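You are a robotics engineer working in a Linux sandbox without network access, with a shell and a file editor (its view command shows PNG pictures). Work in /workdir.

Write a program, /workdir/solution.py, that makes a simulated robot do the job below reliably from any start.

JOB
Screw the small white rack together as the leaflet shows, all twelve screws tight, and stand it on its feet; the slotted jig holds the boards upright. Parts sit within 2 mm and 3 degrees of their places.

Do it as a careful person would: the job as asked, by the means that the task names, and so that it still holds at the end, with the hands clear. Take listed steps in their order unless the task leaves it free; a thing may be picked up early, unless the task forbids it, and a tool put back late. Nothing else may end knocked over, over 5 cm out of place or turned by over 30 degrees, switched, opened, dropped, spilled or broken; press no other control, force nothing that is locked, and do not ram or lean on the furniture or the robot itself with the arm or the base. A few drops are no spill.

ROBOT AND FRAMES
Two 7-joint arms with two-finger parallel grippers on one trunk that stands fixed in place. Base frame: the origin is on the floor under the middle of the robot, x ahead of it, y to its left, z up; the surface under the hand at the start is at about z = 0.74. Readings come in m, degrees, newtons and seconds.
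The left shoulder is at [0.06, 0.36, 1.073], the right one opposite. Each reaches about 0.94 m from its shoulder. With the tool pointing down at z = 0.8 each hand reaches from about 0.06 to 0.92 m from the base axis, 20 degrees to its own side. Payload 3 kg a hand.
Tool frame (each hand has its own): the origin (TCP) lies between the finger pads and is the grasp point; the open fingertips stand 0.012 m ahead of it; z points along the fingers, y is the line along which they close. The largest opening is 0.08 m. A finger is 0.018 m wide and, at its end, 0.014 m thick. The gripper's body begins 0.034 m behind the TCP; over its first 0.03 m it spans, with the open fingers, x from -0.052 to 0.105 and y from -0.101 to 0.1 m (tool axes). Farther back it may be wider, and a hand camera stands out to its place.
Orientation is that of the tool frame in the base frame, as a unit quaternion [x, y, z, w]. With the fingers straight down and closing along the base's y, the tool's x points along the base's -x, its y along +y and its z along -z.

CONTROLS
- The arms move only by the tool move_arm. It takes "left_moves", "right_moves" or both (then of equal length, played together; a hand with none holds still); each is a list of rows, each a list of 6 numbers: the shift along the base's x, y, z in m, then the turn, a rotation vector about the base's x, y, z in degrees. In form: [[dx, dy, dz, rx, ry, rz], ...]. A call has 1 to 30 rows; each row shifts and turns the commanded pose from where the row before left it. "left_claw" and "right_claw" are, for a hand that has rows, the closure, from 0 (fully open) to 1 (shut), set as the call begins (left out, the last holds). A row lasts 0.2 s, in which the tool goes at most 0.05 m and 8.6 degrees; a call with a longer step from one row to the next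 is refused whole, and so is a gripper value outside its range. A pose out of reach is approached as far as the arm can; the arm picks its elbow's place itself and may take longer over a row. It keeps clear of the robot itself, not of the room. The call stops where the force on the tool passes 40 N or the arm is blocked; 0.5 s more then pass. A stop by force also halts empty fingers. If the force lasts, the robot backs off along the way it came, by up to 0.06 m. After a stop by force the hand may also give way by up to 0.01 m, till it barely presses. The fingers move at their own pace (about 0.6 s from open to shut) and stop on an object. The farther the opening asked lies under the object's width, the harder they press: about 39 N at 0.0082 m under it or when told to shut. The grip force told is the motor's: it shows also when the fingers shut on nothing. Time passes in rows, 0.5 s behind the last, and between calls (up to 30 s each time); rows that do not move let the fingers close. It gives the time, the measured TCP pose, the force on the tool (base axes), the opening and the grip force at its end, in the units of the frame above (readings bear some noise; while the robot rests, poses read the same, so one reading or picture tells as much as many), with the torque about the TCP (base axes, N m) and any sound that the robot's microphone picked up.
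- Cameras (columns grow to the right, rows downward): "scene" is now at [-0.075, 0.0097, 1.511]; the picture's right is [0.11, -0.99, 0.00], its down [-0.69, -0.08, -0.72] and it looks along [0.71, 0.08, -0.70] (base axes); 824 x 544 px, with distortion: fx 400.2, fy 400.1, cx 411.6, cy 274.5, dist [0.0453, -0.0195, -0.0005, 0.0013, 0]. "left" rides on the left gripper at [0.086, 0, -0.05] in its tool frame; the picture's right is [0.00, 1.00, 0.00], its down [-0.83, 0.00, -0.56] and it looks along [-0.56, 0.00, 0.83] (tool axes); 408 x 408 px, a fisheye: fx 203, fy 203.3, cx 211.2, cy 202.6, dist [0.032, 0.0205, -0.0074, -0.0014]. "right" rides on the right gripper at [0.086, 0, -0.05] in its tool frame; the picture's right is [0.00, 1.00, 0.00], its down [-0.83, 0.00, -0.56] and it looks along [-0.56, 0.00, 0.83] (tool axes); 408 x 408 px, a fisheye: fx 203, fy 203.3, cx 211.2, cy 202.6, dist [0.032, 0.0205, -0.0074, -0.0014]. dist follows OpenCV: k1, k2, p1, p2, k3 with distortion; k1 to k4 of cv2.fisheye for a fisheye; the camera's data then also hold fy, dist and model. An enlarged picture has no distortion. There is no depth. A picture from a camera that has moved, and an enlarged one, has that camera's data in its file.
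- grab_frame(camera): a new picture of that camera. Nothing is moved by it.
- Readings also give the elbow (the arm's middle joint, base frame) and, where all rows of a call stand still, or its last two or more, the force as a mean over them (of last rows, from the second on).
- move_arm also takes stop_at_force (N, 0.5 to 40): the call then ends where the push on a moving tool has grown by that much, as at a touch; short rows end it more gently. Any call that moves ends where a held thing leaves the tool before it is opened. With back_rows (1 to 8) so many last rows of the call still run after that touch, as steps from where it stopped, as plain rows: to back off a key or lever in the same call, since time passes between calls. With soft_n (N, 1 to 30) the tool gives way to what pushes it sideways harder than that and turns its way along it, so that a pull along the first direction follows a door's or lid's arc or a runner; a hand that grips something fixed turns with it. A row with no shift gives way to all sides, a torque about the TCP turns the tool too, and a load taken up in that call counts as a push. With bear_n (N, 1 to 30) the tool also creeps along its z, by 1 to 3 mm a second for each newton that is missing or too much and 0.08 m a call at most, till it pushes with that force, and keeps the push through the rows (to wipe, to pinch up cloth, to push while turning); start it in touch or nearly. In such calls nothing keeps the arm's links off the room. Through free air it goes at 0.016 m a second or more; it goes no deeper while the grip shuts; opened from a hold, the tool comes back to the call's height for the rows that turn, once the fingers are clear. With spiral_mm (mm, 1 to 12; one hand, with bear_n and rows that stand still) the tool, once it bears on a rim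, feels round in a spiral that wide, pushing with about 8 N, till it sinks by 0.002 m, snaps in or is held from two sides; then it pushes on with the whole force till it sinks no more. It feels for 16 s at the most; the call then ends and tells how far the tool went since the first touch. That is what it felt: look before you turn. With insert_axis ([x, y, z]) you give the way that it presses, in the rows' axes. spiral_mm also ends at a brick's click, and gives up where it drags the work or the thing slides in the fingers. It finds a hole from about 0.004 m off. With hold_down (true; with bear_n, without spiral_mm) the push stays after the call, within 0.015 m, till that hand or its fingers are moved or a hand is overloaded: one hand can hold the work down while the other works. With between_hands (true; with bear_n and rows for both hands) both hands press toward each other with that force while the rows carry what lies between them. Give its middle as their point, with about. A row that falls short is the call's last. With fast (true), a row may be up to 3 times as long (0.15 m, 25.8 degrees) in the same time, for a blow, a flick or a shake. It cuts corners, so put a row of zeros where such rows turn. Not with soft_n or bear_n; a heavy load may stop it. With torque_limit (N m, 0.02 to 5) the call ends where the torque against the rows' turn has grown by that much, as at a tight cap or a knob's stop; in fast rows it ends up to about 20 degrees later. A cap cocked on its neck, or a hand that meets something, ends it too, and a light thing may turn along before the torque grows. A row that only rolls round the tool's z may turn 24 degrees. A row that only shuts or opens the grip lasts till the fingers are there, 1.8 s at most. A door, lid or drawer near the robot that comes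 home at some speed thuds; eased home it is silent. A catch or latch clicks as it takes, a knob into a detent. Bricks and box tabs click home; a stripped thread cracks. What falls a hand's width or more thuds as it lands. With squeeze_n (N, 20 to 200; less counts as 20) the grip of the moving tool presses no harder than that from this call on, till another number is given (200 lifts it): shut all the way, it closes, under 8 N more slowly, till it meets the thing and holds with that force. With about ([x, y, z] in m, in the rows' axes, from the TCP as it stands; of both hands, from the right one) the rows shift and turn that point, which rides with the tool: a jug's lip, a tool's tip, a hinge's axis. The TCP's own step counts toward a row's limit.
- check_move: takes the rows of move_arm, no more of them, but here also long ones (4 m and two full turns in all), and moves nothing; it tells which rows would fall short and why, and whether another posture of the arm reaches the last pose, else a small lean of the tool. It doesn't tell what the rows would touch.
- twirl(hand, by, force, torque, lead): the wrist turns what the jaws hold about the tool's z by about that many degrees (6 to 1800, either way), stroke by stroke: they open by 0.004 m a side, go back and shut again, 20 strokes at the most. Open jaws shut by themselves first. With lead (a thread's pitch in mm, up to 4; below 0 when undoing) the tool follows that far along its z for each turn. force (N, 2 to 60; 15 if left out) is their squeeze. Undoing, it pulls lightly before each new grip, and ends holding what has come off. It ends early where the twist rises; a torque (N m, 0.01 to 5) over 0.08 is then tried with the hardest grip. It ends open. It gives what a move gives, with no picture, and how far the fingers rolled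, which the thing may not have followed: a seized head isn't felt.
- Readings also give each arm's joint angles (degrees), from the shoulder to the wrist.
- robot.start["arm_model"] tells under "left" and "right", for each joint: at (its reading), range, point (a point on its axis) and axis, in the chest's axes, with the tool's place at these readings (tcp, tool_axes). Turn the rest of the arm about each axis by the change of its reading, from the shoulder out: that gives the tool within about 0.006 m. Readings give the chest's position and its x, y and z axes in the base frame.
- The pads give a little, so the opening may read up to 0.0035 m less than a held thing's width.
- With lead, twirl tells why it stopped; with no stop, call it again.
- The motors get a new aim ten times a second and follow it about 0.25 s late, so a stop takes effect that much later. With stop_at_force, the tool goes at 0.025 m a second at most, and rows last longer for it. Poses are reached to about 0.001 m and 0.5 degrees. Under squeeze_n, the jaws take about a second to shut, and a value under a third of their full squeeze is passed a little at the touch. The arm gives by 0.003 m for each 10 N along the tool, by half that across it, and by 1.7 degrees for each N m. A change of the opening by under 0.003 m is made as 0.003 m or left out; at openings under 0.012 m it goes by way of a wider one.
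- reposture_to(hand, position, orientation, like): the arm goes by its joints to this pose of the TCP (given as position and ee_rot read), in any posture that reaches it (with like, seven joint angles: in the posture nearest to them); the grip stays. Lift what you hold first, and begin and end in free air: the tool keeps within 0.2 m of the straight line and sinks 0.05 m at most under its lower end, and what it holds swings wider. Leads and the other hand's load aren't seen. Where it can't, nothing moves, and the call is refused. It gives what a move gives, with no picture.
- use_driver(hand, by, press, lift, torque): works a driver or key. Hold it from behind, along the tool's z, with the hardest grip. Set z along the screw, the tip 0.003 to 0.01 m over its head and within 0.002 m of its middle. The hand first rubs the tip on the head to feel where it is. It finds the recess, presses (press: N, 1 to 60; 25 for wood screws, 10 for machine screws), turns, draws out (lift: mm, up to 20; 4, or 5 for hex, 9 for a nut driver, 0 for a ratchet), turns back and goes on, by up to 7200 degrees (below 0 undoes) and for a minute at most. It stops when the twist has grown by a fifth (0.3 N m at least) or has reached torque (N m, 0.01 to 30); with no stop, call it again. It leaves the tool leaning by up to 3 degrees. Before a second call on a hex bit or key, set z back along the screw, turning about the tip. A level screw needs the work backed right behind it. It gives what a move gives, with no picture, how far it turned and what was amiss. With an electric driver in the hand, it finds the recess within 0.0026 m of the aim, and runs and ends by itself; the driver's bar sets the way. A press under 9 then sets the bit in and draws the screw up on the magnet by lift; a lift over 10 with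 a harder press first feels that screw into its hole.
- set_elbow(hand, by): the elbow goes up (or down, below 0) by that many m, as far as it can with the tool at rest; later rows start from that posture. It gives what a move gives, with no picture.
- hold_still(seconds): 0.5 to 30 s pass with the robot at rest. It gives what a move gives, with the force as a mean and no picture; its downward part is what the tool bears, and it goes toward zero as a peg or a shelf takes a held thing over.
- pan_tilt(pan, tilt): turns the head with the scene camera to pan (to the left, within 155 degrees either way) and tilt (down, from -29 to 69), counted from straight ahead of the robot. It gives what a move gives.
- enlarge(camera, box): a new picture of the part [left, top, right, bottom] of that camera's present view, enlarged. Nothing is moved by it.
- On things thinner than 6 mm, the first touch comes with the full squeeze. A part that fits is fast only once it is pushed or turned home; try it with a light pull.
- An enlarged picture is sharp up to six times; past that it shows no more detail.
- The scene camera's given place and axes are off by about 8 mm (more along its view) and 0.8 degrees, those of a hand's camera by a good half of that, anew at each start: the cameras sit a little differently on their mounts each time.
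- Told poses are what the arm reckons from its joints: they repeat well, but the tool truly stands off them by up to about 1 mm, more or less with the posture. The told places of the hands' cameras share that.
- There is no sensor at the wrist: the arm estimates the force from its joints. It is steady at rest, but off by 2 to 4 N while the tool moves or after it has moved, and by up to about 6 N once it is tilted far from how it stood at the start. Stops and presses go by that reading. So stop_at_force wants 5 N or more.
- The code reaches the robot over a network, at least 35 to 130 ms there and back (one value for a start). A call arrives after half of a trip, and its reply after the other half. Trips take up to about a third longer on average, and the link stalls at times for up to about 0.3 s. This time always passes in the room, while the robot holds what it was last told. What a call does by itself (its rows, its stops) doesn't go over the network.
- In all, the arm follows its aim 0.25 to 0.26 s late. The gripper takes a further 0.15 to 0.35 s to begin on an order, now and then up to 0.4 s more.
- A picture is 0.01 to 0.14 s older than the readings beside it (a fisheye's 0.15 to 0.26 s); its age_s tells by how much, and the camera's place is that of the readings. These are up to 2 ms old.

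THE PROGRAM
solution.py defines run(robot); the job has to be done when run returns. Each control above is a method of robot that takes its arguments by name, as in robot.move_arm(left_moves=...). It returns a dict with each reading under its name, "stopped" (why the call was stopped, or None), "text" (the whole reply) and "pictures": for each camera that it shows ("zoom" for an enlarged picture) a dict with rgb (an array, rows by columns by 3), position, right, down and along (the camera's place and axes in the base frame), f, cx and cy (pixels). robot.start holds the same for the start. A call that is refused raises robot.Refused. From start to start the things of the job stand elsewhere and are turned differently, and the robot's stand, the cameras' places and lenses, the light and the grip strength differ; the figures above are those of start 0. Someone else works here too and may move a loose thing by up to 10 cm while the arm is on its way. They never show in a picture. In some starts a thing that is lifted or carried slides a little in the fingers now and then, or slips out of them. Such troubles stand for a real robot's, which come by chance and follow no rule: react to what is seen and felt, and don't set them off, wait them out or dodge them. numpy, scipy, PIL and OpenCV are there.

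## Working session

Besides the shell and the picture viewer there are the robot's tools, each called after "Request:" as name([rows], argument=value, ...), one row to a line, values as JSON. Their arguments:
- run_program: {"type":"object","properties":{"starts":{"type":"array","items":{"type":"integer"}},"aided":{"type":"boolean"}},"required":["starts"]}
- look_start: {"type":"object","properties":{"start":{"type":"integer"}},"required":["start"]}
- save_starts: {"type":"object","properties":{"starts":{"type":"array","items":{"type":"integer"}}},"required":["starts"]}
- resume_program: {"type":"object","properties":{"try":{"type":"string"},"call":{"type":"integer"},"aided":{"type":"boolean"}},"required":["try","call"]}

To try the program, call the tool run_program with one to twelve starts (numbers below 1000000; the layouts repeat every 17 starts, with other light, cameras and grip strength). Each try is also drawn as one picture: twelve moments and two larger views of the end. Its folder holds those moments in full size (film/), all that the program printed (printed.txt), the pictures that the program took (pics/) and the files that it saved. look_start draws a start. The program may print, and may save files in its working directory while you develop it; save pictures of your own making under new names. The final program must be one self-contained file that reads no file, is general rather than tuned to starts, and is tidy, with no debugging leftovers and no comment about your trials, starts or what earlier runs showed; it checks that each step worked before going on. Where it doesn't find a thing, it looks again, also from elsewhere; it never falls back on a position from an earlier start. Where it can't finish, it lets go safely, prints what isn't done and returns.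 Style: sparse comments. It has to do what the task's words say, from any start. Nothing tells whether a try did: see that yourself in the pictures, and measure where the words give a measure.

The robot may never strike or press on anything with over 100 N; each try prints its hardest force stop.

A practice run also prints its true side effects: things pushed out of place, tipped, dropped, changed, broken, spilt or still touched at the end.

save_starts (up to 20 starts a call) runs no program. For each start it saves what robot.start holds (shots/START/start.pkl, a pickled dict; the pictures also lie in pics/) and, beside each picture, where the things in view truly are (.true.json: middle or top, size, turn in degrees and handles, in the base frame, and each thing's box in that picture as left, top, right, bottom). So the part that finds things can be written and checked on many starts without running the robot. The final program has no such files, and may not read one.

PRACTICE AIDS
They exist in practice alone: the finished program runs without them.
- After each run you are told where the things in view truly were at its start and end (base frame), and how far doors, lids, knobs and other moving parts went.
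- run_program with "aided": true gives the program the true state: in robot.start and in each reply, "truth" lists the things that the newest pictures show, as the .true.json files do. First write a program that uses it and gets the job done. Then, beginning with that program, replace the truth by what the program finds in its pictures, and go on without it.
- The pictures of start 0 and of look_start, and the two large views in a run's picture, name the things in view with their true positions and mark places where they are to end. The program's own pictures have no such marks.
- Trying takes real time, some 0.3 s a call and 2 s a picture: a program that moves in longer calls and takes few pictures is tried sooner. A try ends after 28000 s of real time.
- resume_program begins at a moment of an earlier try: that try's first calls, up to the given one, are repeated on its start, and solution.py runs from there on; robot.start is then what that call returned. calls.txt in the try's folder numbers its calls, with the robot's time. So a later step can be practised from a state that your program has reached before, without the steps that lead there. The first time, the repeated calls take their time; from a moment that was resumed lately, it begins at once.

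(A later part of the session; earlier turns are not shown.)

```bash
cd /workdir; cat src/a_geometry.py src/b_arm.py
```

```text
"""Assemble the desk rack: boards into the jig, frames on top, twelve screws, then stand it up."""
import contextlib
import itertools

import cv2
import numpy as np
from scipy.optimize import least_squares
from scipy.spatial.transform import Rotation

X, Y, Z = np.eye(3)


class Trouble(Exception):
    """A step did not work out."""


class Bump(Trouble):
    """A move was stopped or fell short."""


class Lost(Trouble):
    """The held thing left the fingers."""


# ---------------------------------------------------------------- geometry

def unit(v):
    v = np.asarray(v, float)
    return v / np.linalg.norm(v, axis=-1, keepdims=True)


def wrap(degrees, period=360):
    return (degrees + period / 2) % period - period / 2


def whole_steps(values, step):
    return np.round(values / step - 0.05 * np.sign(values)) * step


def spin(degrees):
    return Rotation.from_rotvec(np.asarray(degrees, float), degrees=True).as_matrix()


def spin_of(matrix):
    return Rotation.from_matrix(matrix).as_rotvec(degrees=True)


def spin_between(a, b):
    axis = np.cross(unit(a), unit(b))
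    sine = np.linalg.norm(axis)
    return spin(axis / max(sine, 1e-12) * np.degrees(np.arctan2(sine, unit(a) @ unit(b))))


def heading(v):
    return np.degrees(np.arctan2(v[1], v[0]))


def level(yaw):
    return np.array([np.cos(np.radians(yaw)), np.sin(np.radians(yaw)), 0.0])


def attitude(yaw=0, tilt=0, roll=0):
    """Fingers down, pitched toward the heading; with roll 0 the camera is on the near side."""
    return spin(Z * yaw) @ spin(-Y * tilt) @ np.diag([-1.0, 1, -1]) @ spin(Z * roll)


class Pose:
    def __init__(self, p=(0, 0, 0), R=None):
        self.p = np.array(p, float)
        self.R = np.eye(3) if R is None else np.array(R, float)

    @staticmethod
    def flat(x, y, z, yaw):
        return Pose((x, y, z), spin(Z * yaw))

    @staticmethod
    def holding(local, place, R):
        """The pose with axes R that has its point `local` at `place`."""
        return Pose(np.asarray(place) - R @ np.asarray(local), R)

    def __call__(self, points):
        return self.p + np.asarray(points, float) @ self.R.T

    def __matmul__(self, other):
        return Pose(self(other.p), self.R @ other.R)

    def __add__(self, shift):
        return Pose(self.p + shift, self.R)

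    def __sub__(self, shift):
        return Pose(self.p - shift, self.R)

    @property
    def yaw(self):
        return heading(self.R[:, 0])

    def local(self, points):
        return (np.asarray(points, float) - self.p) @ self.R

    def inverse(self):
        return Pose(-self.p @ self.R, self.R.T)

    def at_height(self, z):
        return Pose((self.p[0], self.p[1], z), self.R)

    def turned(self, R, about=None):
        about = self.p if about is None else about
        return Pose(about + R @ (self.p - about), R @ self.R)

    def back(self, distance):
        return self - self.R[:, 2] * distance

    def nudged(self, six):
        """Shifted (m) and turned (degrees) in its own axes."""
        return self @ Pose(six[:3], spin(six[3:]))

    def apart(self, other):
        return np.linalg.norm(other.p - self.p), np.linalg.norm(spin_of(other.R @ self.R.T))

    def toward(self, other, step, turn, about=(0, 0, 0)):
        """Poses on the way to another; the own point `about` goes straight."""
        start, end, twist = self(about), other(about), spin_of(other.R @ self.R.T)
        angle = np.linalg.norm(twist)
        way = np.linalg.norm(end - start) + np.radians(angle) * np.linalg.norm(about)
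        count = max(1, int(np.ceil(max(way / step, angle / turn))))
        return [Pose.holding(about, start + (end - start) * k, spin(twist * k) @ self.R)
                for k in np.arange(1, count + 1) / count]


class Boxes:
    """Oriented boxes: middles, axes and half sizes."""

    def __init__(self, *spans):
        spans = np.array(spans, float).reshape(-1, 3, 2)
        self.c, self.h = spans.mean(2), np.ptp(spans, axis=2) / 2
        self.R = np.tile(np.eye(3), (len(spans), 1, 1))

    @staticmethod
    def of(c, R, h):
        boxes = Boxes()
        boxes.c, boxes.R, boxes.h = c, R, h
        return boxes

    def __add__(self, other):
        return Boxes.of(*(np.concatenate([getattr(self, k), getattr(other, k)]) for k in 'cRh'))

    def at(self, pose):
        return Boxes.of(pose(self.c), pose.R @ self.R, self.h)

    def grown(self, margin):
        return Boxes.of(self.c, self.R, self.h + margin)

    def near(self, point, distance):
        outside = np.maximum(abs(np.einsum('bki,bk->bi', self.R, point - self.c)) - self.h, 0)
        keep = np.linalg.norm(outside, axis=1) < distance
        return Boxes.of(self.c[keep], self.R[keep], self.h[keep])

    def corners(self):
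        signs = np.array(list(itertools.product((-1, 1), repeat=3)))
        return (self.c[:, None] + np.einsum('bij,bkj->bki', self.R, self.h[:, None] * signs)).reshape(-1, 3)

    def gap(self, other):
        """A lower bound of the distance to the other boxes, by separating axes."""
        if not len(self.c) or not len(other.c):
            return 1.0
        C = np.einsum('aki,bkj->abij', self.R, other.R)
        t = np.einsum('aki,abk->abi', self.R, other.c[None] - self.c[:, None])
        A, ha, hb = abs(C), self.h[:, None], other.h[None]
        gaps = np.maximum((abs(t) - ha - (A * hb[:, :, None]).sum(3)).max(2),
                          (abs((C * t[..., None]).sum(2)) - hb - (A * ha[..., None]).sum(2)).max(2))
        a, b = np.nonzero(gaps < 0.03)
        if len(a):
            C, A, t, ha, hb = C[a, b], A[a, b], t[a, b, :, None], self.h[a, :, None], other.h[b, None]
            i, j = [1, 2, 0], [2, 0, 1]
            cross = (abs(t[:, j] * C[:, i] - t[:, i] * C[:, j]) - ha[:, i] * A[:, j] - ha[:, j] * A[:, i]
                     - hb[..., i] * A[..., j] - hb[..., j] * A[..., i])
            sine = np.sqrt(np.maximum(1 - C * C, 0))
            cross = np.where(sine > 0.02, cross / np.maximum(sine, 0.02), -1)
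            gaps[a, b] = np.maximum(gaps[a, b], cross.max((1, 2)))
        return gaps.min()

    def edges(self):
        """Each edge as its two ends and the outward normals of its two faces."""
        found = []
        for c, R, h in zip(self.c, self.R, self.h):
            for axis, s, t in itertools.product(range(3), (-1, 1), (-1, 1)):
                i, j = (axis + 1) % 3, (axis + 2) % 3
                middle = c + s * h[i] * R[:, i] + t * h[j] * R[:, j]
                found.append([middle - h[axis] * R[:, axis], middle + h[axis] * R[:, axis], s * R[:, i], t * R[:, j]])
        return np.array(found)

    def hide(self, eye, points):
        """Which of the points lie behind a box, seen from the eye; a box right at the eye is the camera's own."""
        start = np.einsum('bki,bk->bi', self.R, eye - self.c)[None]
        way = np.einsum('bki,nk->nbi', self.R, points - eye)
        way = np.where(abs(way) < 1e-9, 1e-9, way)
        near, far = (-self.h + 3e-4 - start) / way, (self.h - 3e-4 - start) / way
        enter, leave = np.minimum(near, far).max(2), np.maximum(near, far).min(2)
        return ((enter < leave) & (enter < 1) & (enter * np.linalg.norm(way, axis=2) > 0.015)).any(1)


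# ---------------------------------------------------------------- the arms

JOINT_RANGE = np.array([[-164, 164], [-99, 99], [-164, 164], [38, 174], [-164, 164], [-33, 179], [-209, 119.0]])
UPPER_ARM, FOREARM, WRIST = np.array([[0.0825, 0, 0.316], [-0.0825, 0, 0.384], [-0.088, 0, 0.207]])
FINGERTIP = 0.012
OPEN = 0.08
CAMERA = Pose((0.0863, 0, -0.0506), spin(-Y * 34.24) @ spin(Z * 90))
HAND = Boxes([(-0.022, 0.022), (-0.104, 0.104), (-0.07, -0.0355)],
             [(-0.029, 0.029), (-0.104, 0.104), (-0.15, -0.07)],
             [(-0.053, -0.02), (-0.018, 0.018), (-0.084, -0.044)],
             [(0.02, 0.085), (-0.009, 0.009), (-0.1, -0.068)],
             [(-0.046, 0.046), (-0.046, 0.046), (-0.3, -0.11)]
             ) + Boxes([(-0.0135, 0.0135), (-0.0135, 0.0135), (-0.026, -0.004)]).at(CAMERA)
FINGER = Boxes([(-0.009, 0.009), (0, 0.0148), (-0.006, FINGERTIP)],
               [(-0.01, 0.01), (0, 0.02), (-0.016, -0.006)],
               [(-0.0105, 0.0105), (0, 0.026), (-0.034, -0.016)])


def fingers(width):
    middles = FINGER.c + Y * width / 2
    return Boxes.of(middles, FINGER.R, FINGER.h) + Boxes.of(middles * [1, -1, 1], FINGER.R, FINGER.h)


def reach_down(R):
    """How far the fingers reach below the TCP in this attitude."""
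    return -fingers(0).at(Pose(R=R)).corners()[:, 2].min()


def turn_z(angle):
    c, s, zero = np.cos(angle), np.sin(angle), np.zeros_like(angle)
    return np.stack([c, -s, zero, s, c, zero, zero, zero, zero + 1], -1).reshape(np.shape(angle) + (3, 3))


def turn_y(angle):
    c, s, zero = np.cos(angle), np.sin(angle), np.zeros_like(angle)
    return np.stack([c, zero, s, zero, zero + 1, zero, -s, zero, c], -1).reshape(np.shape(angle) + (3, 3))


class Linkage:
    """Kinematics of one arm; sign is +1 for the right one."""

    def __init__(self, sign):
        self.sign = sign
        self.shoulder = np.array([0.06, -0.36 * sign, 1.073])

    def frames(self, joints):
        q, s = np.radians(joints), self.sign
        upper = turn_z(s * q[0]) @ turn_y(q[1]) @ turn_z(s * q[2])
        fore = upper @ turn_y(q[3])
        last = fore @ turn_z(s * q[4]) @ turn_y(q[5])
        elbow = self.shoulder + upper @ UPPER_ARM
        wrist = elbow + fore @ FOREARM
        return (Pose(wrist, fore), Pose(wrist, fore @ turn_z(s * q[4])), Pose(wrist, last),
                Pose(wrist + last @ WRIST, last @ turn_z(s * q[6])))

    def boxes(self, joints):
        fore, tube, last, _ = self.frames(joints)
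        side = sorted(self.sign * np.array([-0.06, 0.125]))
        return (Boxes([(-0.06, 0.15), (-0.08, 0.08), (-0.45, -0.22)]).at(fore)
                + Boxes([(-0.058, 0.058), side, (-0.24, 0.055)]).at(tube)
                + Boxes([(-0.09, 0.05), (-0.05, 0.05), (-0.05, 0.055)]).at(last))

    def postures(self, pose, margin=4):
        """All joint sets that reach the pose, one for each step of the last joint."""
        s, q7 = self.sign, np.radians(np.arange(-208, 119, 1.0))
        last = pose.R @ turn_z(-s * q7)
        back = np.einsum('nij,ni->nj', last, self.shoulder - pose.p + last @ WRIST)
        a, b = np.linalg.norm(UPPER_ARM), np.linalg.norm(FOREARM)
        cosine = ((back * back).sum(1) - a * a - b * b) / (2 * a * b)
        q4 = np.arccos(np.clip(cosine, -1, 1)) + np.arcsin(UPPER_ARM[0] / a) - np.arcsin(FOREARM[0] / b)
        seen = -FOREARM - turn_y(-q4) @ UPPER_ARM
        share = seen[:, 2] / np.hypot(back[:, 0], back[:, 2])
        good = (abs(cosine) < 1) & (abs(share) < 1)
        q7, last, back, q4, seen, share = (v[good] for v in (q7, last, back, q4, seen, share))
        found = []
        for branch in (1, -1):
            q6 = np.arctan2(-back[:, 0], back[:, 2]) + branch * np.arccos(share)
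            u = np.einsum('nij,nj->ni', turn_y(q6), back)
            q5 = np.arctan2(seen[:, 1], seen[:, 0]) - np.arctan2(u[:, 1], u[:, 0])
            upper = last @ turn_y(-q6) @ turn_z(-q5) @ turn_y(-q4)
            for e in (1, -1):
                found.append(np.c_[s * np.arctan2(e * upper[:, 1, 2], e * upper[:, 0, 2]),
                                   e * np.arccos(np.clip(upper[:, 2, 2], -1, 1)),
                                   s * np.arctan2(e * upper[:, 2, 1], -e * upper[:, 2, 0]), q4, s * q5, q6, q7])
        joints = np.degrees(np.vstack(found))
        joints[:, :6] = wrap(joints[:, :6])
        return joints[((joints > JOINT_RANGE[:, 0] + margin) & (joints < JOINT_RANGE[:, 1] - margin)).all(1)]

    def easy(self, pose, margin=4):
        """The posture with the elbow up and the wrist unflipped, or None."""
        joints = self.postures(pose, margin)
        joints = joints[(abs(joints[:, 4]) < 75) & (abs(joints[:, 2]) < 50) & (abs(joints[:, 0]) < 75)]
        return joints[(joints[:, 2] ** 2 + 0.1 * joints[:, 4] ** 2).argmin()] if len(joints) else None

    def roomy(self, pose):
        """Postures far from the joints' limits and from a straight wrist, the best first."""
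        joints = self.postures(pose)
        slack = np.minimum(joints - JOINT_RANGE[:, 0], JOINT_RANGE[:, 1] - joints)
        cost = ((np.maximum(30 - slack, 0) ** 2).sum(1) + np.maximum(30 - joints[:, 5], 0) ** 2
                + 0.1 * joints[:, 2] ** 2 + 0.05 * joints[:, 0] ** 2)
        return joints[cost.argsort()]

    def nearest(self, pose, start):
        joints = self.postures(pose, 1)
        return joints[((joints - start) ** 2).sum(1).argmin()] if len(joints) else None


class Arm:
    def __init__(self, bench, side):
        self.bench, self.side = bench, side
        self.links = Linkage(1 if side == 'right' else -1)
        self.mount = CAMERA
        self.held, self.grip, self.held_width = None, Pose(), 0.0
        self.offset = np.zeros(3)
        self.aim = self.told

    def reading(self, name):
        return self.bench.state[f'{self.side}_{name}']

    @property
    def told(self):
        return Pose(self.offset + self.reading('position'), Rotation.from_quat(self.reading('ee_rot')).as_matrix())

    @property
    def joints(self):
        return np.array(self.reading('joint angles'))

    @property
    def flipped(self):
        return abs(self.joints[4]) > 85 or abs(self.joints[2]) > 60

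    @property
    def width(self):
        return self.reading('grip_width')

    @property
    def force(self):
        return np.array(self.reading('ft_force'))

    def hand(self, pose, width=None, load=True):
        load = self.held.shape.solid.at(self.grip) if self.held and load else Boxes()
        return (HAND + fingers(self.width if width is None else width) + load).at(pose)

    def carrying(self, pose):
        """The tool pose that puts the held thing at a pose."""
        return pose @ self.grip.inverse()

    def check_hold(self):
        if self.held:
            self.held.pose = self.told @ self.grip
            if self.width < 0.55 * self.held_width:
                name, self.held = self.held.shape.name, None
                raise Lost(f'the {name} slipped from the {self.side} hand')

    def take(self, thing, width, slack=0.004, **options):
        """Shut the fingers on a thing that is so wide."""
        self.move(width=0, **options)
        if not width - slack < self.width < width + slack / 2:
            raise Trouble(f'the fingers missed the {thing.shape.name} (opening {self.width * 1000:.1f} mm)')
        self.held, self.grip, self.held_width = thing, self.told.inverse() @ thing.pose, self.width

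    def release(self, width):
        self.check_hold()
        self.held = None
        self.move(width=width)

    def body(self):
        return self.hand(self.told) + self.links.boxes(self.joints)

    def move(self, *poses, width=None, step=0.045, turn=8.0, rest=0, about=(0, 0, 0), feel=False, **options):
        """Go through the poses. With `feel`, a stop is told instead of raised."""
        path = [self.aim]
        for pose in poses:
            path += path[-1].toward(pose, step, turn, about)
        rows = [[*map(float, b.p - a.p), *map(float, spin_of(b.R @ a.R.T))] for a, b in zip(path, path[1:])]
        rows += [[0.0] * 6] * max(rest, 0 if rows else 1)
        if width is not None:
            options[f'{self.side}_claw'] = float(np.clip(1 - width / OPEN, 0, 1))
        for first in range(0, len(rows), 30):
            stopped = self.bench.call('move_arm', **{f'{self.side}_moves': rows[first:first + 30]}, **options)['stopped']
            self.aim = self.told if stopped or 'bear_n' in options else path[min(first + 30, len(path) - 1)]
            self.check_hold()
            if stopped:
                if feel:
                    return stopped
                raise Bump(stopped)
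        distance, angle = self.aim.apart(self.told)
        if not feel and (distance > 0.012 or angle > 5):
            self.aim = self.told
            raise Bump(f'the {self.side} arm fell short by {distance * 1000:.0f} mm, {angle:.0f} degrees')
        return None

    def settle(self, goal, about=(0, 0, 0), tries=2):
        """Close in on a pose by the steady camera data; the arm goes in steps of 1 mm and half a degree."""
        for _ in range(tries):
            now = self.exact()
            twist = whole_steps(spin_of(goal.R @ now.R.T), 0.5)
            shift = whole_steps(goal(about) - now.turned(spin(twist))(about), 0.001)
            if not twist.any() and not shift.any():
                return
            self.move(self.aim.turned(spin(twist)) + shift, step=0.01, rest=2)

    def back_off(self, shift, **options):
        """Leave a contact, where the commanded pose has run ahead of the tool."""
        self.move(self.aim + shift, feel=True, **options)
        self.aim = self.told

    def reposture(self, pose, joints):
        reply = self.bench.call('reposture_to', hand=self.side, position=(pose.p - self.offset).tolist(),
                                orientation=Rotation.from_matrix(pose.R).as_quat().tolist(), like=joints.tolist())
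        self.aim = self.told
        self.check_hold()
        if reply['stopped']:
            raise Bump(reply['stopped'])

    def look(self, points, pad=8):
        """An enlarged picture of the hand camera that takes in the points."""
        lens = self.bench.lens[self.side]
        local = (self.told @ self.mount).local(np.reshape(points, (-1, 3)))
        radius = np.hypot(local[:, 0], local[:, 1]) + 1e-9
        angle = np.minimum(np.arctan2(radius, local[:, 2]), 1.2)
        angle *= 1 + sum(k * angle ** (2 * n + 2) for n, k in enumerate(lens['dist']))
        pixels = np.array([lens['cx'], lens['cy']]) + lens['f'] * local[:, :2] * (angle / radius)[:, None]
        view = View(self.bench.enlarge(self.side, pixels, pad), self.mount)
        self.offset += view.tool.p - self.told.p
        return view

    def exact(self):
        """The tool's pose by the camera's data, which are steadier than the readings."""
        return self.look(self.told(Z * FINGERTIP)).tool
```

```bash
cd /workdir; git mv 2>/dev/null; mv src/hh_driver.py src/h_tool.py; cat src/c_view.py src/d_shapes.py src/e_screws.py
```

```text
# ---------------------------------------------------------------- pictures

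class View:
    """An undistorted picture with its camera's pose."""

    def __init__(self, picture, mount=None):
        self.rgb = np.asarray(picture['rgb'])
        self.f, self.c = picture['f'], np.array([picture['cx'], picture['cy']])
        axes = np.c_[picture['right'], picture['down'], picture['along']]
        self.pose = Pose(picture['position'], Rotation.from_matrix(axes).as_matrix())
        self.tool = self.pose @ CAMERA.inverse()
        if mount is not None:
            self.pose = self.tool @ mount
        self.log = np.log(self.rgb.astype(np.float32) + 12)

    def project(self, points):
        local = self.pose.local(points)
        return self.c + self.f * local[..., :2] / np.maximum(local[..., 2:], 1e-4)

    def rays(self, pixels):
        flat = (np.asarray(pixels, float) - self.c) / self.f
        return unit(np.concatenate([flat, np.ones_like(flat[..., :1])], -1) @ self.pose.R.T)

    def hit(self, pixels, point, normal=Z):
        """Where the pixels' rays meet a plane."""
        rays = self.rays(pixels)
        return self.pose.p + rays * (((point - self.pose.p) @ normal) / (rays @ normal))[..., None]

    def sees(self, points, border=2):
        pixels = self.project(points)
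        return ((pixels > border) & (pixels < np.array(self.rgb.shape[1::-1]) - 1 - border)).all(-1)

    def scale(self, point):
        """Pixels to the metre at a point."""
        return self.f / self.pose.local(point)[..., 2]

    def sample(self, pixels, image=None):
        pixels = np.asarray(pixels, np.float32)
        return cv2.remap(self.log if image is None else image, pixels[..., 0], pixels[..., 1], cv2.INTER_LINEAR,
                         borderMode=cv2.BORDER_REPLICATE)

    def plan(self, points):
        """The picture (log of RGB) at a grid of points, smoothed to suit the grid."""
        rows, columns = points.shape[:2]
        pitch = np.linalg.norm(points[0, 1] - points[0, 0]) * abs(self.scale(points[rows // 2, columns // 2]))
        image = cv2.GaussianBlur(self.log, (0, 0), min(0.4 * pitch, 5)) if pitch > 1.3 else None
        return self.sample(self.project(points), image)


def grid(pose, half, pitch):
    """Points on the pose's xy plane; rows run along its y, columns along its x."""
    nx, ny = (int(round(h / pitch)) for h in np.broadcast_to(half, 2))
    y, x = np.mgrid[-ny:ny + 1, -nx:nx + 1] * pitch
    return pose(np.dstack([x, y, np.zeros_like(x)]))


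# ---------------------------------------------------------------- the things

THICK = 0.014
BOARD_LENGTH, BOARD_WIDTH = 0.17, 0.095
PITCH = 0.1
JIG_HEIGHT, SLOT_DEPTH = 0.04, 0.032
CLEATS = 0.018
PLATE, BLOCK, STAND = 0.008, 0.028, 0.07
DRIVER_HOLE = np.array([0.093, 0.045, PLATE])
HAND_DRIVER = Boxes([(0.088, 0.098), (-0.05, -0.04), (STAND, 0.1)], [(0.08, 0.107), (-0.058, -0.032), (0.095, 0.12)],
                    [(0.076, 0.112), (-0.063, -0.027), (0.115, 0.202)])
SCREW_LENGTH, HEAD_RADIUS, SHANK_RADIUS = 0.03, 0.00385, 0.00175
COUNTERSINK, PILOT = 0.0042, 0.0015
HOLES = np.array([(u, v, 0) for u in (-PITCH, 0, PITCH) for v in (-0.028, 0.028)])


def loop(corners, z=0.0, closed=True):
    """Edges on an upward face, in the form of Boxes.edges."""
    corners = [np.array([*c, z]) for c in corners]
    return np.array([[a, b, Z, Z] for a, b in zip(corners, corners[1:] + corners[:closed])])


def line(a, b):
    return loop([a, b], closed=False)


def rectangle(x, y, z=0.0):
    return loop([(x[0], y[0]), (x[1], y[0]), (x[1], y[1]), (x[0], y[1])], z)


class Shape:
    """solid: for clearance; outline and stripes (light or dark): to search by; edges and holes: to measure by."""

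    def __init__(self, name, solid, outline=np.zeros((0, 4, 3)), edges=None, stripes=None, holes=(), radius=0.0):
        self.name, self.solid, self.outline, self.edges = name, solid, outline, edges
        self.holes, self.radius = np.reshape(holes, (-1, 3)), radius
        self.cues = [('edge', outline[:, :2])] + [(kind, lines[:, :2]) for kind, lines in (stripes or {}).items()]
        if len(holes):
            self.cues.append(('spot', np.stack([self.holes, self.holes + X * 1e-3], 1)))


class Thing:
    def __init__(self, shape, pose):
        self.shape, self.pose = shape, pose

    @property
    def solid(self):
        return self.shape.solid.at(self.pose)

    def corners(self, margin=0.01):
        return self.solid.grown(margin).corners()


def frame_shape(name, hand):
    """Origin on the outer face over the middle rung, x toward the top; the round corner is at y of sign `hand`."""
    def rail(inset):
        side, top, radius = 0.0625 - inset, 0.175 - inset, 0.05 - inset
        arc = [(0.125 + radius * np.sin(a), hand * (0.0125 + radius * np.cos(a))) for a in np.linspace(0, np.pi / 2, 7)]
        return loop([(-0.132, hand * side), *arc, (top, -hand * side), (-0.132, -hand * side)], closed=False)

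    rungs = [line((u + side, -0.0485), (u + side, 0.0485)) for u in (-PITCH, 0, PITCH) for side in (-0.008, 0.008)]
    outline = np.vstack([rail(0), rail(THICK), *rungs])
    depth = (-THICK, 0)
    solid = Boxes([(-0.135, 0.175), (0.0485, 0.0625), depth], [(-0.135, 0.175), (-0.0625, -0.0485), depth],
                  [(0.135, 0.175), (-0.0625, 0.0625), depth],
                  *([(u - 0.008, u + 0.008), (-0.0485, 0.0485), depth] for u in (-PITCH, 0, PITCH)))
    return Shape(name, solid, outline, outline, {'light': rail(THICK / 2)}, HOLES, COUNTERSINK)


def board_shape(name, places):
    """Boards on their long edge, origin in the middle, x along them."""
    length, top = (-BOARD_LENGTH / 2, BOARD_LENGTH / 2), BOARD_WIDTH / 2
    across = [(y - THICK / 2, y + THICK / 2) for y in places]
    solid = Boxes(*([length, y, (-top, top)] for y in across))
    tops = np.vstack([loop([(length[0], y), (length[1], y)], top, False) for y in places])
    return Shape(name, solid, np.vstack([rectangle(length, y, top) for y in across]), solid.edges(), {'light': tops})


def shelves_shape():
    """The standing boards in the axes of a frame on them, origin in the middle of their upper ends."""
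    across, wide = [(u - THICK / 2, u + THICK / 2) for u in (-PITCH, 0, PITCH)], (-BOARD_WIDTH / 2, BOARD_WIDTH / 2)
    edges = Boxes(*([u, wide, (-0.08, 0)] for u in across)).edges()
    shape = Shape('boards', Boxes(*([u, wide, (-BOARD_LENGTH, 0)] for u in across)),
                  np.vstack([rectangle(u, wide) for u in across]), edges[edges[:, :2, 2].max(1) > -0.01])
    shape.holes, shape.radius = HOLES, PILOT
    return shape


def jig_shape():
    """Origin in the middle of the top, slots along x."""
    solid = Boxes([(-0.06, 0.06), (-0.135, 0.135), (-JIG_HEIGHT, 0)])
    slots = np.vstack([rectangle((-0.049, 0.049), (y - 0.0085, y + 0.0085)) for y in (-PITCH, 0, PITCH)])
    shade = np.vstack([line((-0.045, y), (0.045, y)) for y in (-PITCH, 0, PITCH)])
    return Shape('jig', solid, np.vstack([rectangle((-0.06, 0.06), (-0.135, 0.135)), slots]),
                 np.vstack([solid.edges(), slots]), {'dark': shade})


def holder_shape():
    """Origin on the table under the middle, x toward the drivers."""
    block, stand = [(-0.1375, -0.0025), (-0.09, 0.09)], [(0.061, 0.125), (-0.08, 0.08)]
    solid = Boxes([(-0.145, 0.145), (-0.09, 0.09), (0, PLATE)], [*block, (PLATE, BLOCK)], [*stand, (PLATE, STAND)])
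    holes = [(-0.07 + 0.045 * i, 0.045 * j, BLOCK) for i in (-1, 0, 1) for j in (-1.5, -0.5, 0.5, 1.5)]
    around = np.array([-0.005, 0.005])
    return Shape('holder', solid, np.vstack([rectangle(*block, BLOCK), rectangle(*stand, STAND)]), solid.edges(),
                 {'orange': rectangle(DRIVER_HOLE[0] + around, DRIVER_HOLE[1] + around, 0.17)}, holes, 0.00225)


def driver_shape():
    """The electric driver, origin at the tip of its bit, z toward the handle."""
    body = Boxes([(-0.021, 0.021), (-0.021, 0.021), (0.112, 0.22)])
    way_bar = Boxes([(-0.033, 0.022), (-0.008, 0.008), (0.094, 0.111)])
    solid = body + way_bar + Boxes([(-0.017, 0.017)] * 2 + [(0.084, 0.112)], [(-0.004, 0.004)] * 2 + [(0, 0.084)])
    return Shape('driver', solid, rectangle((-0.021, 0.021), (-0.021, 0.021), 0.22), body.edges(),
                 {'orange': rectangle((-0.012, 0.012), (-0.012, 0.012), 0.22)})


FRAMES = frame_shape('first frame', -1), frame_shape('second frame', 1)
BOARD, BOARDS = board_shape('board', [0]), board_shape('boards', [-0.05, 0, 0.05])
SHELVES, JIG, HOLDER, DRIVER = shelves_shape(), jig_shape(), holder_shape(), driver_shape()
SCREW = Shape('screw', Boxes([(-HEAD_RADIUS, HEAD_RADIUS)] * 2 + [(-0.003, 0)],
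                             [(-SHANK_RADIUS, SHANK_RADIUS)] * 2 + [(-SCREW_LENGTH, -0.003)]))
LADDER = Shape('frame', Boxes(), FRAMES[0].outline[abs(FRAMES[0].outline[:, :2, 0]).max(1) < 0.135], None,
               {'light': np.vstack([line((-0.13, v), (0.13, v)) for v in (-0.0555, 0.0555)])}, HOLES)


# ---------------------------------------------------------------- seeing screws

TIP = np.array([0, 0, -SCREW_LENGTH])


def screw_at(head, tip):
    return Pose(head, spin_between(Z, np.subtract(head, tip) + 1e-9))


def screw_marks(view, shape, pose, reach, cover=Boxes()):
    """Marks on a screw's silhouette: the rim of the head, both sides of the shank and the tip."""
    eye = unit(pose.local(view.pose.p))
    side = unit(np.cross(Z, eye) + 1e-9)
    far = np.cross(Z, side) * np.sign(eye[2])
    points, outward = [], []
    for angle in np.radians(np.arange(-75, 76, 15)):
        spoke = far * np.cos(angle) + side * np.sin(angle)
        normal = np.cross(eye, np.cross(Z, spoke))
        points.append(spoke * HEAD_RADIUS - Z * 0.0005 * (eye[2] < 0))
        outward.append(normal * np.sign(normal @ (spoke + Z * 0.3)))
    slant = np.sqrt(1 - eye[2] ** 2)
    for depth, sign in itertools.product(np.arange(0.005, 0.026, 0.002), (-1, 1)):
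        if depth * slant > HEAD_RADIUS * abs(eye[2]) + 0.001:
            points.append(side * sign * SHANK_RADIUS - Z * depth)
            outward.append(side * sign)
    if slant > 0.4:
        points += [TIP + Z * 0.0005] * 2
        outward += [eye * eye[2] - Z] * 2
    return trace(view, pose, np.array(points), unit(np.cross(outward, -eye)), reach, cover, dark=True)


def darkness(view, points, pitch):
    plan = view.plan(points).mean(2)
    window = cv2.getStructuringElement(cv2.MORPH_ELLIPSE, (int(0.011 / pitch) | 1,) * 2)
    return np.clip((cv2.morphologyEx(plan, cv2.MORPH_BLACKHAT, window) - 0.15) / 0.5, 0, 1)


def screw_stencil(yaw, pitch):
    """A lying screw from above with its head in the middle, less its surroundings."""
    side = int(0.036 / pitch)
    y, x = np.mgrid[-side:side + 1, -side:side + 1] * pitch
    along, across = np.moveaxis(np.dstack([x, y]) @ spin(Z * yaw)[:2, :2], 2, 0)
    radius = np.interp(along, [-0.0008, 0, 0.001, 0.004, 0.025, SCREW_LENGTH],
                       [-1e-3, HEAD_RADIUS, HEAD_RADIUS, SHANK_RADIUS, SHANK_RADIUS, 0], right=-1e-3)
    body = np.float32(np.clip((radius - abs(across)) / pitch + 0.5, 0, 1) * (1 + (along < 0.004)))
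    return (body - 0.7 * cv2.GaussianBlur(body, (0, 0), 0.002 / pitch)) / body.sum()


def lying_screws(views, centre, half, cover, pitch=0.0008):
    """Likely poses of screws that lie on the level of `centre`, with their scores."""
    points = grid(Pose(centre + Z * 0.0027), np.add(half, 0.036), pitch)
    total, count = np.zeros((2,) + points.shape[:2], np.float32)
    for view in views:
        hidden = cover.hide(view.pose.p, points[::3, ::3].reshape(-1, 3)).reshape(points[::3, ::3].shape[:2])
        seen = view.sees(points, 4) & ~np.kron(hidden, np.ones((3, 3), bool))[:len(points), :points.shape[1]]
        total += darkness(view, points, pitch) * seen
        count += seen
    yaws = np.arange(0, 360, 7.5)
    scores = np.array([cv2.matchTemplate(total / np.maximum(count, 1), screw_stencil(yaw, pitch), cv2.TM_CCORR)
                       for yaw in yaws])
    best = scores.max(0)
    side = (len(points) - len(best)) // 2
    found = []
    for row, column in zip(*np.nonzero((best > 0.25) & (best >= cv2.dilate(best, np.ones((7, 7)))))):
        head, way = points[row + side, column + side], level(yaws[scores[:, row, column].argmax()])
        found.append((screw_at(head + Z * 0.001, head + way * SCREW_LENGTH - Z * 0.002), best[row, column]))
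    return found


def likeness(views, pose, cover=Boxes(), unseen=0.0):
    """How much darker than their surroundings the parts of a screw at this pose are, from 0 to 1."""
    total, count = np.zeros((2, 10))
    for view in views:
        eye = unit(pose.local(view.pose.p))
        side, slant = unit(np.cross(Z, eye) + 1e-9), max(np.sqrt(1 - eye[2] ** 2), 0.3)
        pairs = [(sign * side * inner - Z * depth, sign * side * outer - Z * depth) for sign in (-1, 1)
                 for depth, inner, outer in ((0.0007, 0.0027, 0.0055), (0.009, 0, 0.0034), (0.016, 0, 0.0034), (0.024, 0, 0.003))]
        pairs += [(-Z * 0.001, Z * (HEAD_RADIUS * abs(eye[2]) + 0.002) / slant), (TIP + Z * 0.004, TIP - Z * 0.003 / slant)]
        points = pose(np.array(pairs))
        seen = (view.sees(points) & ~cover.hide(view.pose.p, points[:, 0])[:, None]).all(1)
        tones = view.sample(view.project(points)).mean(2)
        total += np.clip((tones[:, 1] - tones[:, 0]) / 0.45, 0, 1) * seen
        count += seen
    weight = np.array([2, 1, 1, 1, 2, 1, 1, 1, 2, 2])
    return np.where(count > 0, total / np.maximum(count, 1), unseen) @ weight / weight.sum()


def fit_screw(views, pose, cover=Boxes(), free=FREE[:5], reaches=(0.003, 0.0015, 0.0008), unseen=0.0):
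    """The pose that fits the views best, with its likeness."""
    near = [view for view in views if view.sees(pose(TIP / 2))]
    fitted = refine(SCREW, near, pose, free, reaches, screw_marks, cover)[0]
    return fitted, likeness(near, fitted, cover, unseen) * (fitted.apart(pose)[0] < 0.012)


def overlap(screw, other):
    """The share of a screw's length that runs inside another."""
    distances = np.linalg.norm(screw(np.linspace(0, TIP, 11))[:, None] - other(np.linspace(0, TIP, 31)), axis=2)
    return (distances.min(1) < 0.003).mean()


def head_shows(views, head, cover=Boxes()):
    """How clearly the dark head of an upright screw shows at a place, from 0 to 1."""
    spokes = np.array([level(yaw) for yaw in range(0, 360, 20)])
    shares = []
    for view in views:
        if view.sees(head + spokes * 0.007).all() and not cover.hide(view.pose.p, head[None])[0]:
            inner, outer = view.sample(view.project(head + spokes * np.array([0.0022, 0.0065])[:, None, None])).mean(2)
            shares.append((np.median(outer) - inner > 0.35).mean())
    return np.mean(shares) if shares else 0.0
```

```bash
cd /workdir; cat src/f_bench.py src/g_stock.py
```

```text
# ---------------------------------------------------------------- the bench

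def viewpoint(target, yaw, tilt, ahead, distance):
    """The tool pose whose camera has the target `ahead` degrees before the tool's axis."""
    return Pose.holding(CAMERA.p + spin(-Y * ahead) @ Z * distance, target, attitude(yaw, tilt))


class Bench:
    """The robot, what is known of the things, and moves that keep clear of them."""

    def __init__(self, robot):
        self.robot, self.state = robot, robot.start
        self.lens = dict(robot.start['pictures'])
        self.left, self.right = Arm(self, 'left'), Arm(self, 'right')
        self.scene_fix = Pose()
        self.table, self.table_front = 0.74, 0.4
        self.things = []

    def call(self, name, **arguments):
        try:
            reply = getattr(self.robot, name)(**arguments)
        except self.robot.Refused as refusal:
            raise Trouble(f'{name} was refused: {refusal}') from None
        if 'left_position' in reply:
            self.state = reply
        return reply

    def enlarge(self, camera, pixels, pad):
        size = np.array(self.lens[camera]['rgb'].shape[1::-1], float)
        low, high = np.clip(pixels.min(0) - pad, 0, size), np.clip(pixels.max(0) + pad, 0, size)
        half = size / 2 * np.clip(((high - low) / size).max(), 1 / 6, 1)
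        middle = np.clip((low + high) / 2, half, size - half)
        box = [int(round(v)) for v in (*(middle - half), *(middle + half))]
        return self.call('enlarge', camera=camera, box=box)['pictures']['zoom']

    def scene(self, points):
        lens = self.lens['scene']
        local = (np.reshape(points, (-1, 3)) - lens['position']) @ np.c_[lens['right'], lens['down'], lens['along']]
        view = View(self.enlarge('scene', np.array([lens['cx'], lens['cy']]) + lens['f'] * local[:, :2] / local[:, 2:], 8))
        view.pose = view.pose @ self.scene_fix
        return view

    def overview(self):
        return [self.scene([(x, y, self.table + 0.04) for x in (0.5, 1.0) for y in span])
                for span in ((-0.1, 0.68), (-0.6, 0.18))]

    def obstacles(self, without=()):
        boxes = Boxes([(self.table_front - 0.01, 1.5), (-0.9, 0.9), (self.table - 0.04, self.table)])
        for thing in self.things:
            if thing not in (*without, self.left.held, self.right.held):
                boxes += thing.solid
        return boxes

    def other(self, arm):
        return self.left if arm is self.right else self.right

    def room(self, arm, poses, boxes, width=None, start=None):
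        """The least gap along the poses, from the joints `start` or in easy postures; -1 where the arm can't follow."""
        least, last = 1.0, start
        for pose in poses:
            joints = arm.links.easy(pose) if start is None else arm.links.nearest(pose, last)
            if joints is None or last is not None and abs(joints - last).max() > 45:
                return -1.0
            last = joints
            least = min(least, (arm.hand(pose, width) + arm.links.boxes(joints)).gap(boxes))
            if least < -0.005:
                break
        return least

    def headroom(self, arm, pose, boxes, width=None):
        """The least gap of the hand and arm on their way straight down to a pose."""
        column = [pose + Z * z for z in np.arange(0, 0.2, 0.015)]
        hands = sum((arm.hand(above, width, load=False) for above in column), Boxes())
        return min(hands.gap(boxes), self.room(arm, column[::4], boxes, width))

    def route(self, arm, start, goal, width=None, margin=0.01, without=()):
        """Poses that lead up, across and down to the goal, as low as is clear; or None."""
        boxes = self.obstacles(without) + self.other(arm).body()
        ends = [arm.links.easy(pose, 0) for pose in (start, goal)]
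        if ends[1] is None:
            return None
        halfway = arm.links.frames((ends[0] + ends[1]) / 2)[-1] if ends[0] is not None else None
        for back, z in itertools.product((0, 0.08, 0.16), [0, *np.arange(self.table + 0.04, 1.25, 0.025)]):
            up, down = (pose.at_height(max(z, pose.p[2])) for pose in (start, goal))
            if z and z < min(start.p[2], goal.p[2]):
                continue
            way = [up, down]
            if back or halfway is not None and abs(ends[0] - ends[1])[6] > 100:
                R = halfway.R if halfway is not None else goal.R
                way.insert(1, Pose((up.p + down.p) / 2 - X * back, R))
            across = [pose for a, b in zip(way, way[1:]) for pose in a.toward(b, 0.025, 10)]
            if self.room(arm, [up] + across, boxes, width) >= margin:
                return [pose for pose, before in zip(way + [goal], [start] + way) if max(pose.apart(before)) > 1e-4]
        return None

    def swing(self, arm, goal, margin=0.02):
        """Go by the joints, from and to as low above the ends as is clear, for a change of posture."""
        boxes = self.obstacles() + self.other(arm).body()
        for rise, drop in sorted(itertools.product(np.arange(0, 0.25, 0.04), repeat=2), key=sum):
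            up, down = arm.aim + Z * rise, goal + Z * drop
            first, last = arm.links.nearest(up, arm.joints), arm.links.easy(down)
            if last is None:
                last = next(iter(arm.links.roomy(down)), None)
            if first is None or last is None:
                continue
            if all((arm.hand(arm.links.frames(joints)[-1]) + arm.links.boxes(joints)).gap(boxes) > margin
                   for joints in np.linspace(first, last, 25)):
                if rise:
                    arm.move(up)
                arm.reposture(down, last)
                return
        raise Trouble(f'no clear way for the {arm.side} hand')

    def travel(self, arm, goal, width=None, margin=0.01, without=(), **options):
        way = None if arm.flipped else self.route(arm, arm.aim, goal, max(arm.width, width or 0), margin, without)
        if way is None:
            self.swing(arm, goal)
        arm.move(*way or [goal], width=width, **options)
        if arm.told.apart(goal)[0] > 0.002:
            arm.aim = arm.told
            arm.move(goal, **options)

    def park(self, arm):
        place = Pose((0.42, 0.52 if arm is self.left else -0.44, 1.06), attitude())
        if arm.aim.apart(place)[0] > 0.01:
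            self.travel(arm, place)

    def take_stance(self, arm, target, stance, width=None):
        """Bring the camera to a stance (yaw, tilt, ahead, distance, sideways) toward the target, if it can get there."""
        yaw, tilt, ahead, distance, sideways = stance
        bearing = heading(target - arm.links.shoulder) / 2
        for more in (0, 8, 16):
            pose = viewpoint(target, bearing + yaw, tilt + more, ahead, distance) + level(bearing + 90) * sideways
            if self.room(arm, [pose], self.obstacles() + self.other(arm).body(), OPEN) > 0.02:
                self.travel(arm, pose, width, 0.02, rest=2)
                return True
        return False

    def survey(self, arm, target, points, stances, width=None):
        views = [arm.look(points) for stance in stances if self.take_stance(arm, target, stance, width)]
        if not views:
            raise Trouble(f'the {arm.side} camera cannot get a view')
        return views

    def touch(self, arm, place, yaw):
        """The height at which the shut fingers meet a firm surface near the place."""
        for tilt in (0, 10, 20):
            R = attitude(yaw, tilt)
            above = Pose(place + Z * (0.012 + reach_down(R)), R)
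            if arm.links.easy(above - Z * 0.02) is not None:
                break
        self.travel(arm, above + Z * 0.015, width=0)
        arm.move(above, step=0.008, rest=1)
        if not arm.move(above - Z * 0.024, step=0.003, feel=True, stop_at_force=6):
            raise Trouble('nothing was felt where the frame was seen')
        height = arm.exact().p[2] - reach_down(R)
        arm.move(above + Z * 0.03)
        return height

    def calibrate(self, arm, frame):
        """Find the hand camera's true mount from the holes of a frame and a touch on it; gives the frame's pose."""
        shape = FRAMES[0]
        first = self.survey(arm, frame.p, frame.p + [(x, y, 0) for x in (-0.15, 0.15) for y in (-0.22, 0.22)],
                            [(0, 10, 15, 0.28, 0)])
        frame = locate(LADDER, first, frame.p, (0.11, 0.11), frame.yaw, 32)[0][0]
        views = self.survey(arm, frame.p, frame(HOLES * [1.15, 1.5, 1]), [
            (0, 10, 20, 0.22, 0), (50, 10, 28, 0.26, 0), (0, 15, 20, 0.24, -0.07), (-50, 10, 28, 0.26, 0),
            (0, 15, 20, 0.24, 0.07), (0, -5, 45, 0.32, 0), (0, 25, -5, 0.32, 0), (0, 38, 5, 0.22, 0)])
        seen = [(view, marks) for view in views if (marks := hole_marks(view, shape, frame, 0.018))]
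        if len(seen) < 5:
            raise Trouble('too few views of the frame to calibrate on')
        units = np.array([1e-3] * 3 + [0.1] * 3)

        def errors(change, height):
            for view, _ in seen:
                view.pose = view.tool @ CAMERA.nudged(change[:6] * units)
            moved = frame.nudged(change[6:] * units)
            return np.r_[np.concatenate([misfit(view, marks, moved) for view, marks in seen]) * 1e3,
                         change[:6] * 0.01, change[9:11] * 0.05, [(moved.p[2] - height) * 1e3] * 8 if height else []]

        fit = least_squares(errors, np.zeros(12), loss='soft_l1', f_scale=0.2, args=(None,))
        if np.percentile(abs(fit.fun), 85) > 0.4:
            raise Trouble('the views of the frame disagree')
        middle = frame.nudged(fit.x[6:] * units).p
        height = self.touch(arm, middle, 0)
        self.note('touch', (height - middle[2]) * 1e3)
        if abs(height - middle[2]) > 0.007:
            raise Trouble('the frame is not where it was')
        fit = least_squares(errors, fit.x, loss='soft_l1', f_scale=0.2, args=(height,))
        arm.mount = CAMERA.nudged(fit.x[:6] * units)
        return frame.nudged(fit.x[6:] * units)

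    def calibrate_scene(self, frame):
        """Correct the scene camera's pose by a frame whose true pose is known."""
        view = self.scene(frame(HOLES * 1.6))
        marks = hole_marks(view, FRAMES[0], locate(LADDER, [view], frame.p, (0.04, 0.04), frame.yaw, 8, 1)[0][0], 0.01)
        if marks is None or len(marks[0]) < 8:
            return
        told, units = view.pose, np.array([0.008] * 3 + [0.8] * 3)

        def errors(change):
            view.pose = told.nudged(change * units)
            return np.r_[misfit(view, marks, frame) / 3e-4, change]

        self.scene_fix = self.scene_fix.nudged(least_squares(errors, np.zeros(6), loss='soft_l1', f_scale=3).x * units)

    def persist(self, step, *arguments, tries=4):
        """Do a step, and after a trouble do it again from where things are."""
        for attempt in range(1, tries + 1):
            try:
                return step(*arguments)
            except Trouble as trouble:
                if attempt == tries:
                    raise
                self.note(f'{trouble}; trying again')

    def note(self, *words):
        print(f'{self.state["t"]:6.1f}', *words, flush=True)


# ---------------------------------------------------------------- taking stock

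FROM_ABOVE, FROM_CLOSE, FROM_AFAR = (0, 15, 10, 0.26, 0), (0, 15, -3, 0.17, 0), (0, 20, 10, 0.38, 0)


def block(name, *spans, pose=Pose()):
    return Thing(Shape(name, Boxes(*spans)), pose)


def facing(pose, yaw):
    """Of a symmetric thing's two poses, the one that heads nearer to the yaw."""
    return pose if abs(wrap(pose.yaw - yaw)) <= 90 else pose.turned(spin(Z * 180))


class Workshop(Bench):
    """Finds the things and keeps track of them."""

    def __init__(self, robot):
        super().__init__(robot)
        self.loose, self.tight, self.jig_home, self.jig_free = [], [], None, False

    def clear_view(self):
        for arm in sorted((self.left, self.right), key=lambda arm: abs(arm.told.p[1])):
            self.park(arm)
        return self.overview()

    def find(self, shape, views, height, turn=90, count=3):
        found = locate(shape, views, np.array([0.75, 0.05, self.table + height]), (0.25, 0.6), turn=turn, count=count)
        if found[0][1] < 0.25:
            raise Trouble(f'cannot find the {shape.name}')
        return [pose for pose, _ in found]

    def find_frames(self, views):
        first, *others = self.find(LADDER, views, 0.02, count=5)
        second = next((pose for pose in others if pose.apart(first)[0] > 0.13), None)
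        if second is None:
            raise Trouble('cannot find both frames')
        return sorted((first, second), key=lambda pose: abs(pose.p[1]))

    def find_table_front(self, views, limit):
        """The first long edge of the table top that lies nearer than the limit."""
        points = grid(Pose((limit - 0.1, 0, self.table)), (0.1, 0.35), 0.002)
        strength = cue_map('edge', views, points)[..., 0].mean(0)
        columns = np.nonzero(strength > 0.6 * strength.max())[0]
        return points[0, columns[-1], 0]

    def calibrate_arm(self, arm):
        top = self.table
        self.things = [block('unknown', [(0.55, 1.1), (-0.5, 0.65), (top, top + 0.11)],
                             [(0.78, 1.1), (-0.45, 0.3), (top, top + 0.23)])]
        views = self.clear_view()
        near, far = self.find_frames(views)
        holder = self.find(HOLDER, views, 0, turn=30)[0]
        self.things = [block('unknown', [(0.5, 1.1), (-0.6, 0.65), (top, top + 0.015)],
                             [(near.p[0] + 0.05, 1.1), (-0.6, 0.65), (top, top + 0.045)],
                             [(0.55, 1.1), (far.p[1] + 0.05, 0.7), (top, top + 0.11)],
                             [(holder.p[0] + 0.04, 1.1), (-0.7, holder.p[1] + 0.1), (top, top + 0.23)])]
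        frame = self.calibrate(arm, near)
        self.park(arm)
        return frame

    def calibrate_cameras(self):
        self.call('pan_tilt', pan=0, tilt=45)
        self.lens['scene'] = self.call('grab_frame', camera='scene')['pictures']['scene']
        poses = [self.persist(self.calibrate_arm, arm) for arm in (self.left, self.right)]
        self.table = np.mean([pose.p[2] for pose in poses]) - THICK
        self.calibrate_scene(poses[1])

    def take_stock(self):
        views, top = self.clear_view(), self.table
        self.frames = [Thing(shape, pose.at_height(top + height))
                       for shape, pose, height in zip(FRAMES, self.find_frames(views), (THICK, CLEATS + THICK))]
        self.jig = Thing(JIG, self.find(JIG, views, JIG_HEIGHT)[0])
        self.holder = Thing(HOLDER, self.find(HOLDER, views, 0, turn=30)[0])
        self.driver = Thing(DRIVER, self.holder.pose @ Pose(DRIVER_HOLE))
        self.hand_driver = Thing(Shape('hand driver', HAND_DRIVER), self.holder.pose)
        boards = self.find(BOARDS, views, 0.008 + BOARD_WIDTH / 2)[0]
        self.boards = [Thing(BOARD, boards @ Pose(Y * y)) for y in (-0.05, 0, 0.05)]
        self.table_front = self.find_table_front(views, min(thing.corners(0)[:, 0].min()
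                                                            for thing in (self.holder, self.jig)) - 0.02)
        insert = block('insert', [(-0.15, 0.15), (-0.24, 0.1), (-0.056, -0.047)], pose=boards)
        self.things = [*self.frames, self.jig, self.holder, self.driver, self.hand_driver, *self.boards, insert,
                       self.backdrop(self.jig, 0.5, 0), self.backdrop(self.frames[1], 0.1, 0.3)]
        middle = (self.holder.corners(0)[:, 1].max() + insert.corners(0)[:, 1].min()) / 2
        self.work_place = Pose((self.table_front + 0.085, middle + 0.02, top + JIG_HEIGHT))

    def backdrop(self, thing, right, left):
        """The space behind a thing, where the leaflet leans."""
        x = max(thing.corners(0)[:, 0].max(), self.holder.corners(0)[:, 0].max()) + 0.035
        y = thing.corners(0)[:, 1]
        return block('backdrop', [(0, 0.3), (y.min() - right, y.max() + left), (0, 0.32)],
                     pose=Pose((x, 0, self.table), spin(Y * 20)))

    def others(self, *things):
        return self.obstacles(things)

    def measure(self, thing, pose, views, free, reach):
        """How well the views bear out a thing near a pose (0: not at all), and the pose. Holes count before edges."""
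        shape, cover, support = thing.shape, self.others(thing), 0
        for arm in (self.left, self.right):
            cover += arm.hand(arm.told, load=arm.held is not thing)
        if shape not in FRAMES or self.loose:
            fitted, share, count = refine(shape, views, pose, free, (reach, 0.003, 0.0015, 0.001), cover=cover)
            self.note('edges', shape.name, count, round(share, 2), fitted.p.round(4), spin_of(fitted.R).round(2))
            if count >= 40 and share > 0.4:
                support, pose = count, fitted
        if len(shape.holes) and not (shape in FRAMES and self.loose):
            rough = pose if support else refine(shape, views, pose, FLAT, (reach,), hole_marks)[0]
            fitted, share, count = refine(shape, views, rough, free, (0.003, 0.002), hole_marks)
            self.note('holes', shape.name, count, round(share, 2), fitted.p.round(4), spin_of(fitted.R).round(2))
            if count >= 8 and share > 0.7:
                support, pose = support + 10 * count, fitted
        return support, pose

    def fit(self, thing, views, free=LEVEL, reach=0.006):
        """Update a thing's pose from the views, if they bear it out."""
        support, thing.pose = self.measure(thing, thing.pose, views, free, reach)
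        return support > 0

    def glance(self, arm, thing):
        """Close pictures of a thing from where the hand is."""
        if thing.shape in (*FRAMES, SHELVES):
            return [arm.look(thing.pose(rectangle((u - 0.014, u + 0.014), (-0.055, 0.055))[:, 0])) for u in (-PITCH, 0, PITCH)]
        if thing is arm.held and thing.shape is BOARD:
            return [arm.look(thing.pose(Boxes([span, (-0.012, 0.012), (0.04, 0.055)]).corners()))
                    for span in ((-0.09, -0.03), (0.03, 0.09))]
        return [arm.look(thing.corners(0.015))]

    def check_grip(self, arm, free):
        """Measure how the held thing sits in the fingers."""
        thing = arm.held
        views = self.glance(arm, thing)
        thing.pose = views[0].tool @ arm.grip
        if not self.fit(thing, views, free):
            return False
        arm.grip = views[0].tool.inverse() @ thing.pose
        return True

    def relocate(self, thing, views):
        """Search around where a thing was; of like-looking places the best borne out one counts."""
        last = thing.pose
        found = locate(LADDER if thing.shape in FRAMES else thing.shape, views, last.p, (0.13, 0.13), last.yaw, 40)
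        support, pose = max((self.measure(thing, facing(pose, last.yaw), views, FLAT, 0.01) for pose, _ in found),
                            key=lambda measured: measured[0])
        if support:
            thing.pose = pose

    def sight(self, arm, thing, stance, free=LEVEL, width=None):
        """Measure a thing with the hand's camera, searching for it if it has moved; gives the views."""
        for attempt in range(4):
            if attempt == 2:
                self.relocate(thing, self.clear_view())
            elif attempt:
                self.take_stance(arm, thing.pose.p, FROM_AFAR, width)
                self.relocate(thing, [arm.look(thing.corners(0.08))])
            if self.take_stance(arm, thing.pose.p, stance, width) and self.fit(thing, views := self.glance(arm, thing), free):
                return views
        raise Trouble(f'cannot find the {thing.shape.name} again')
```

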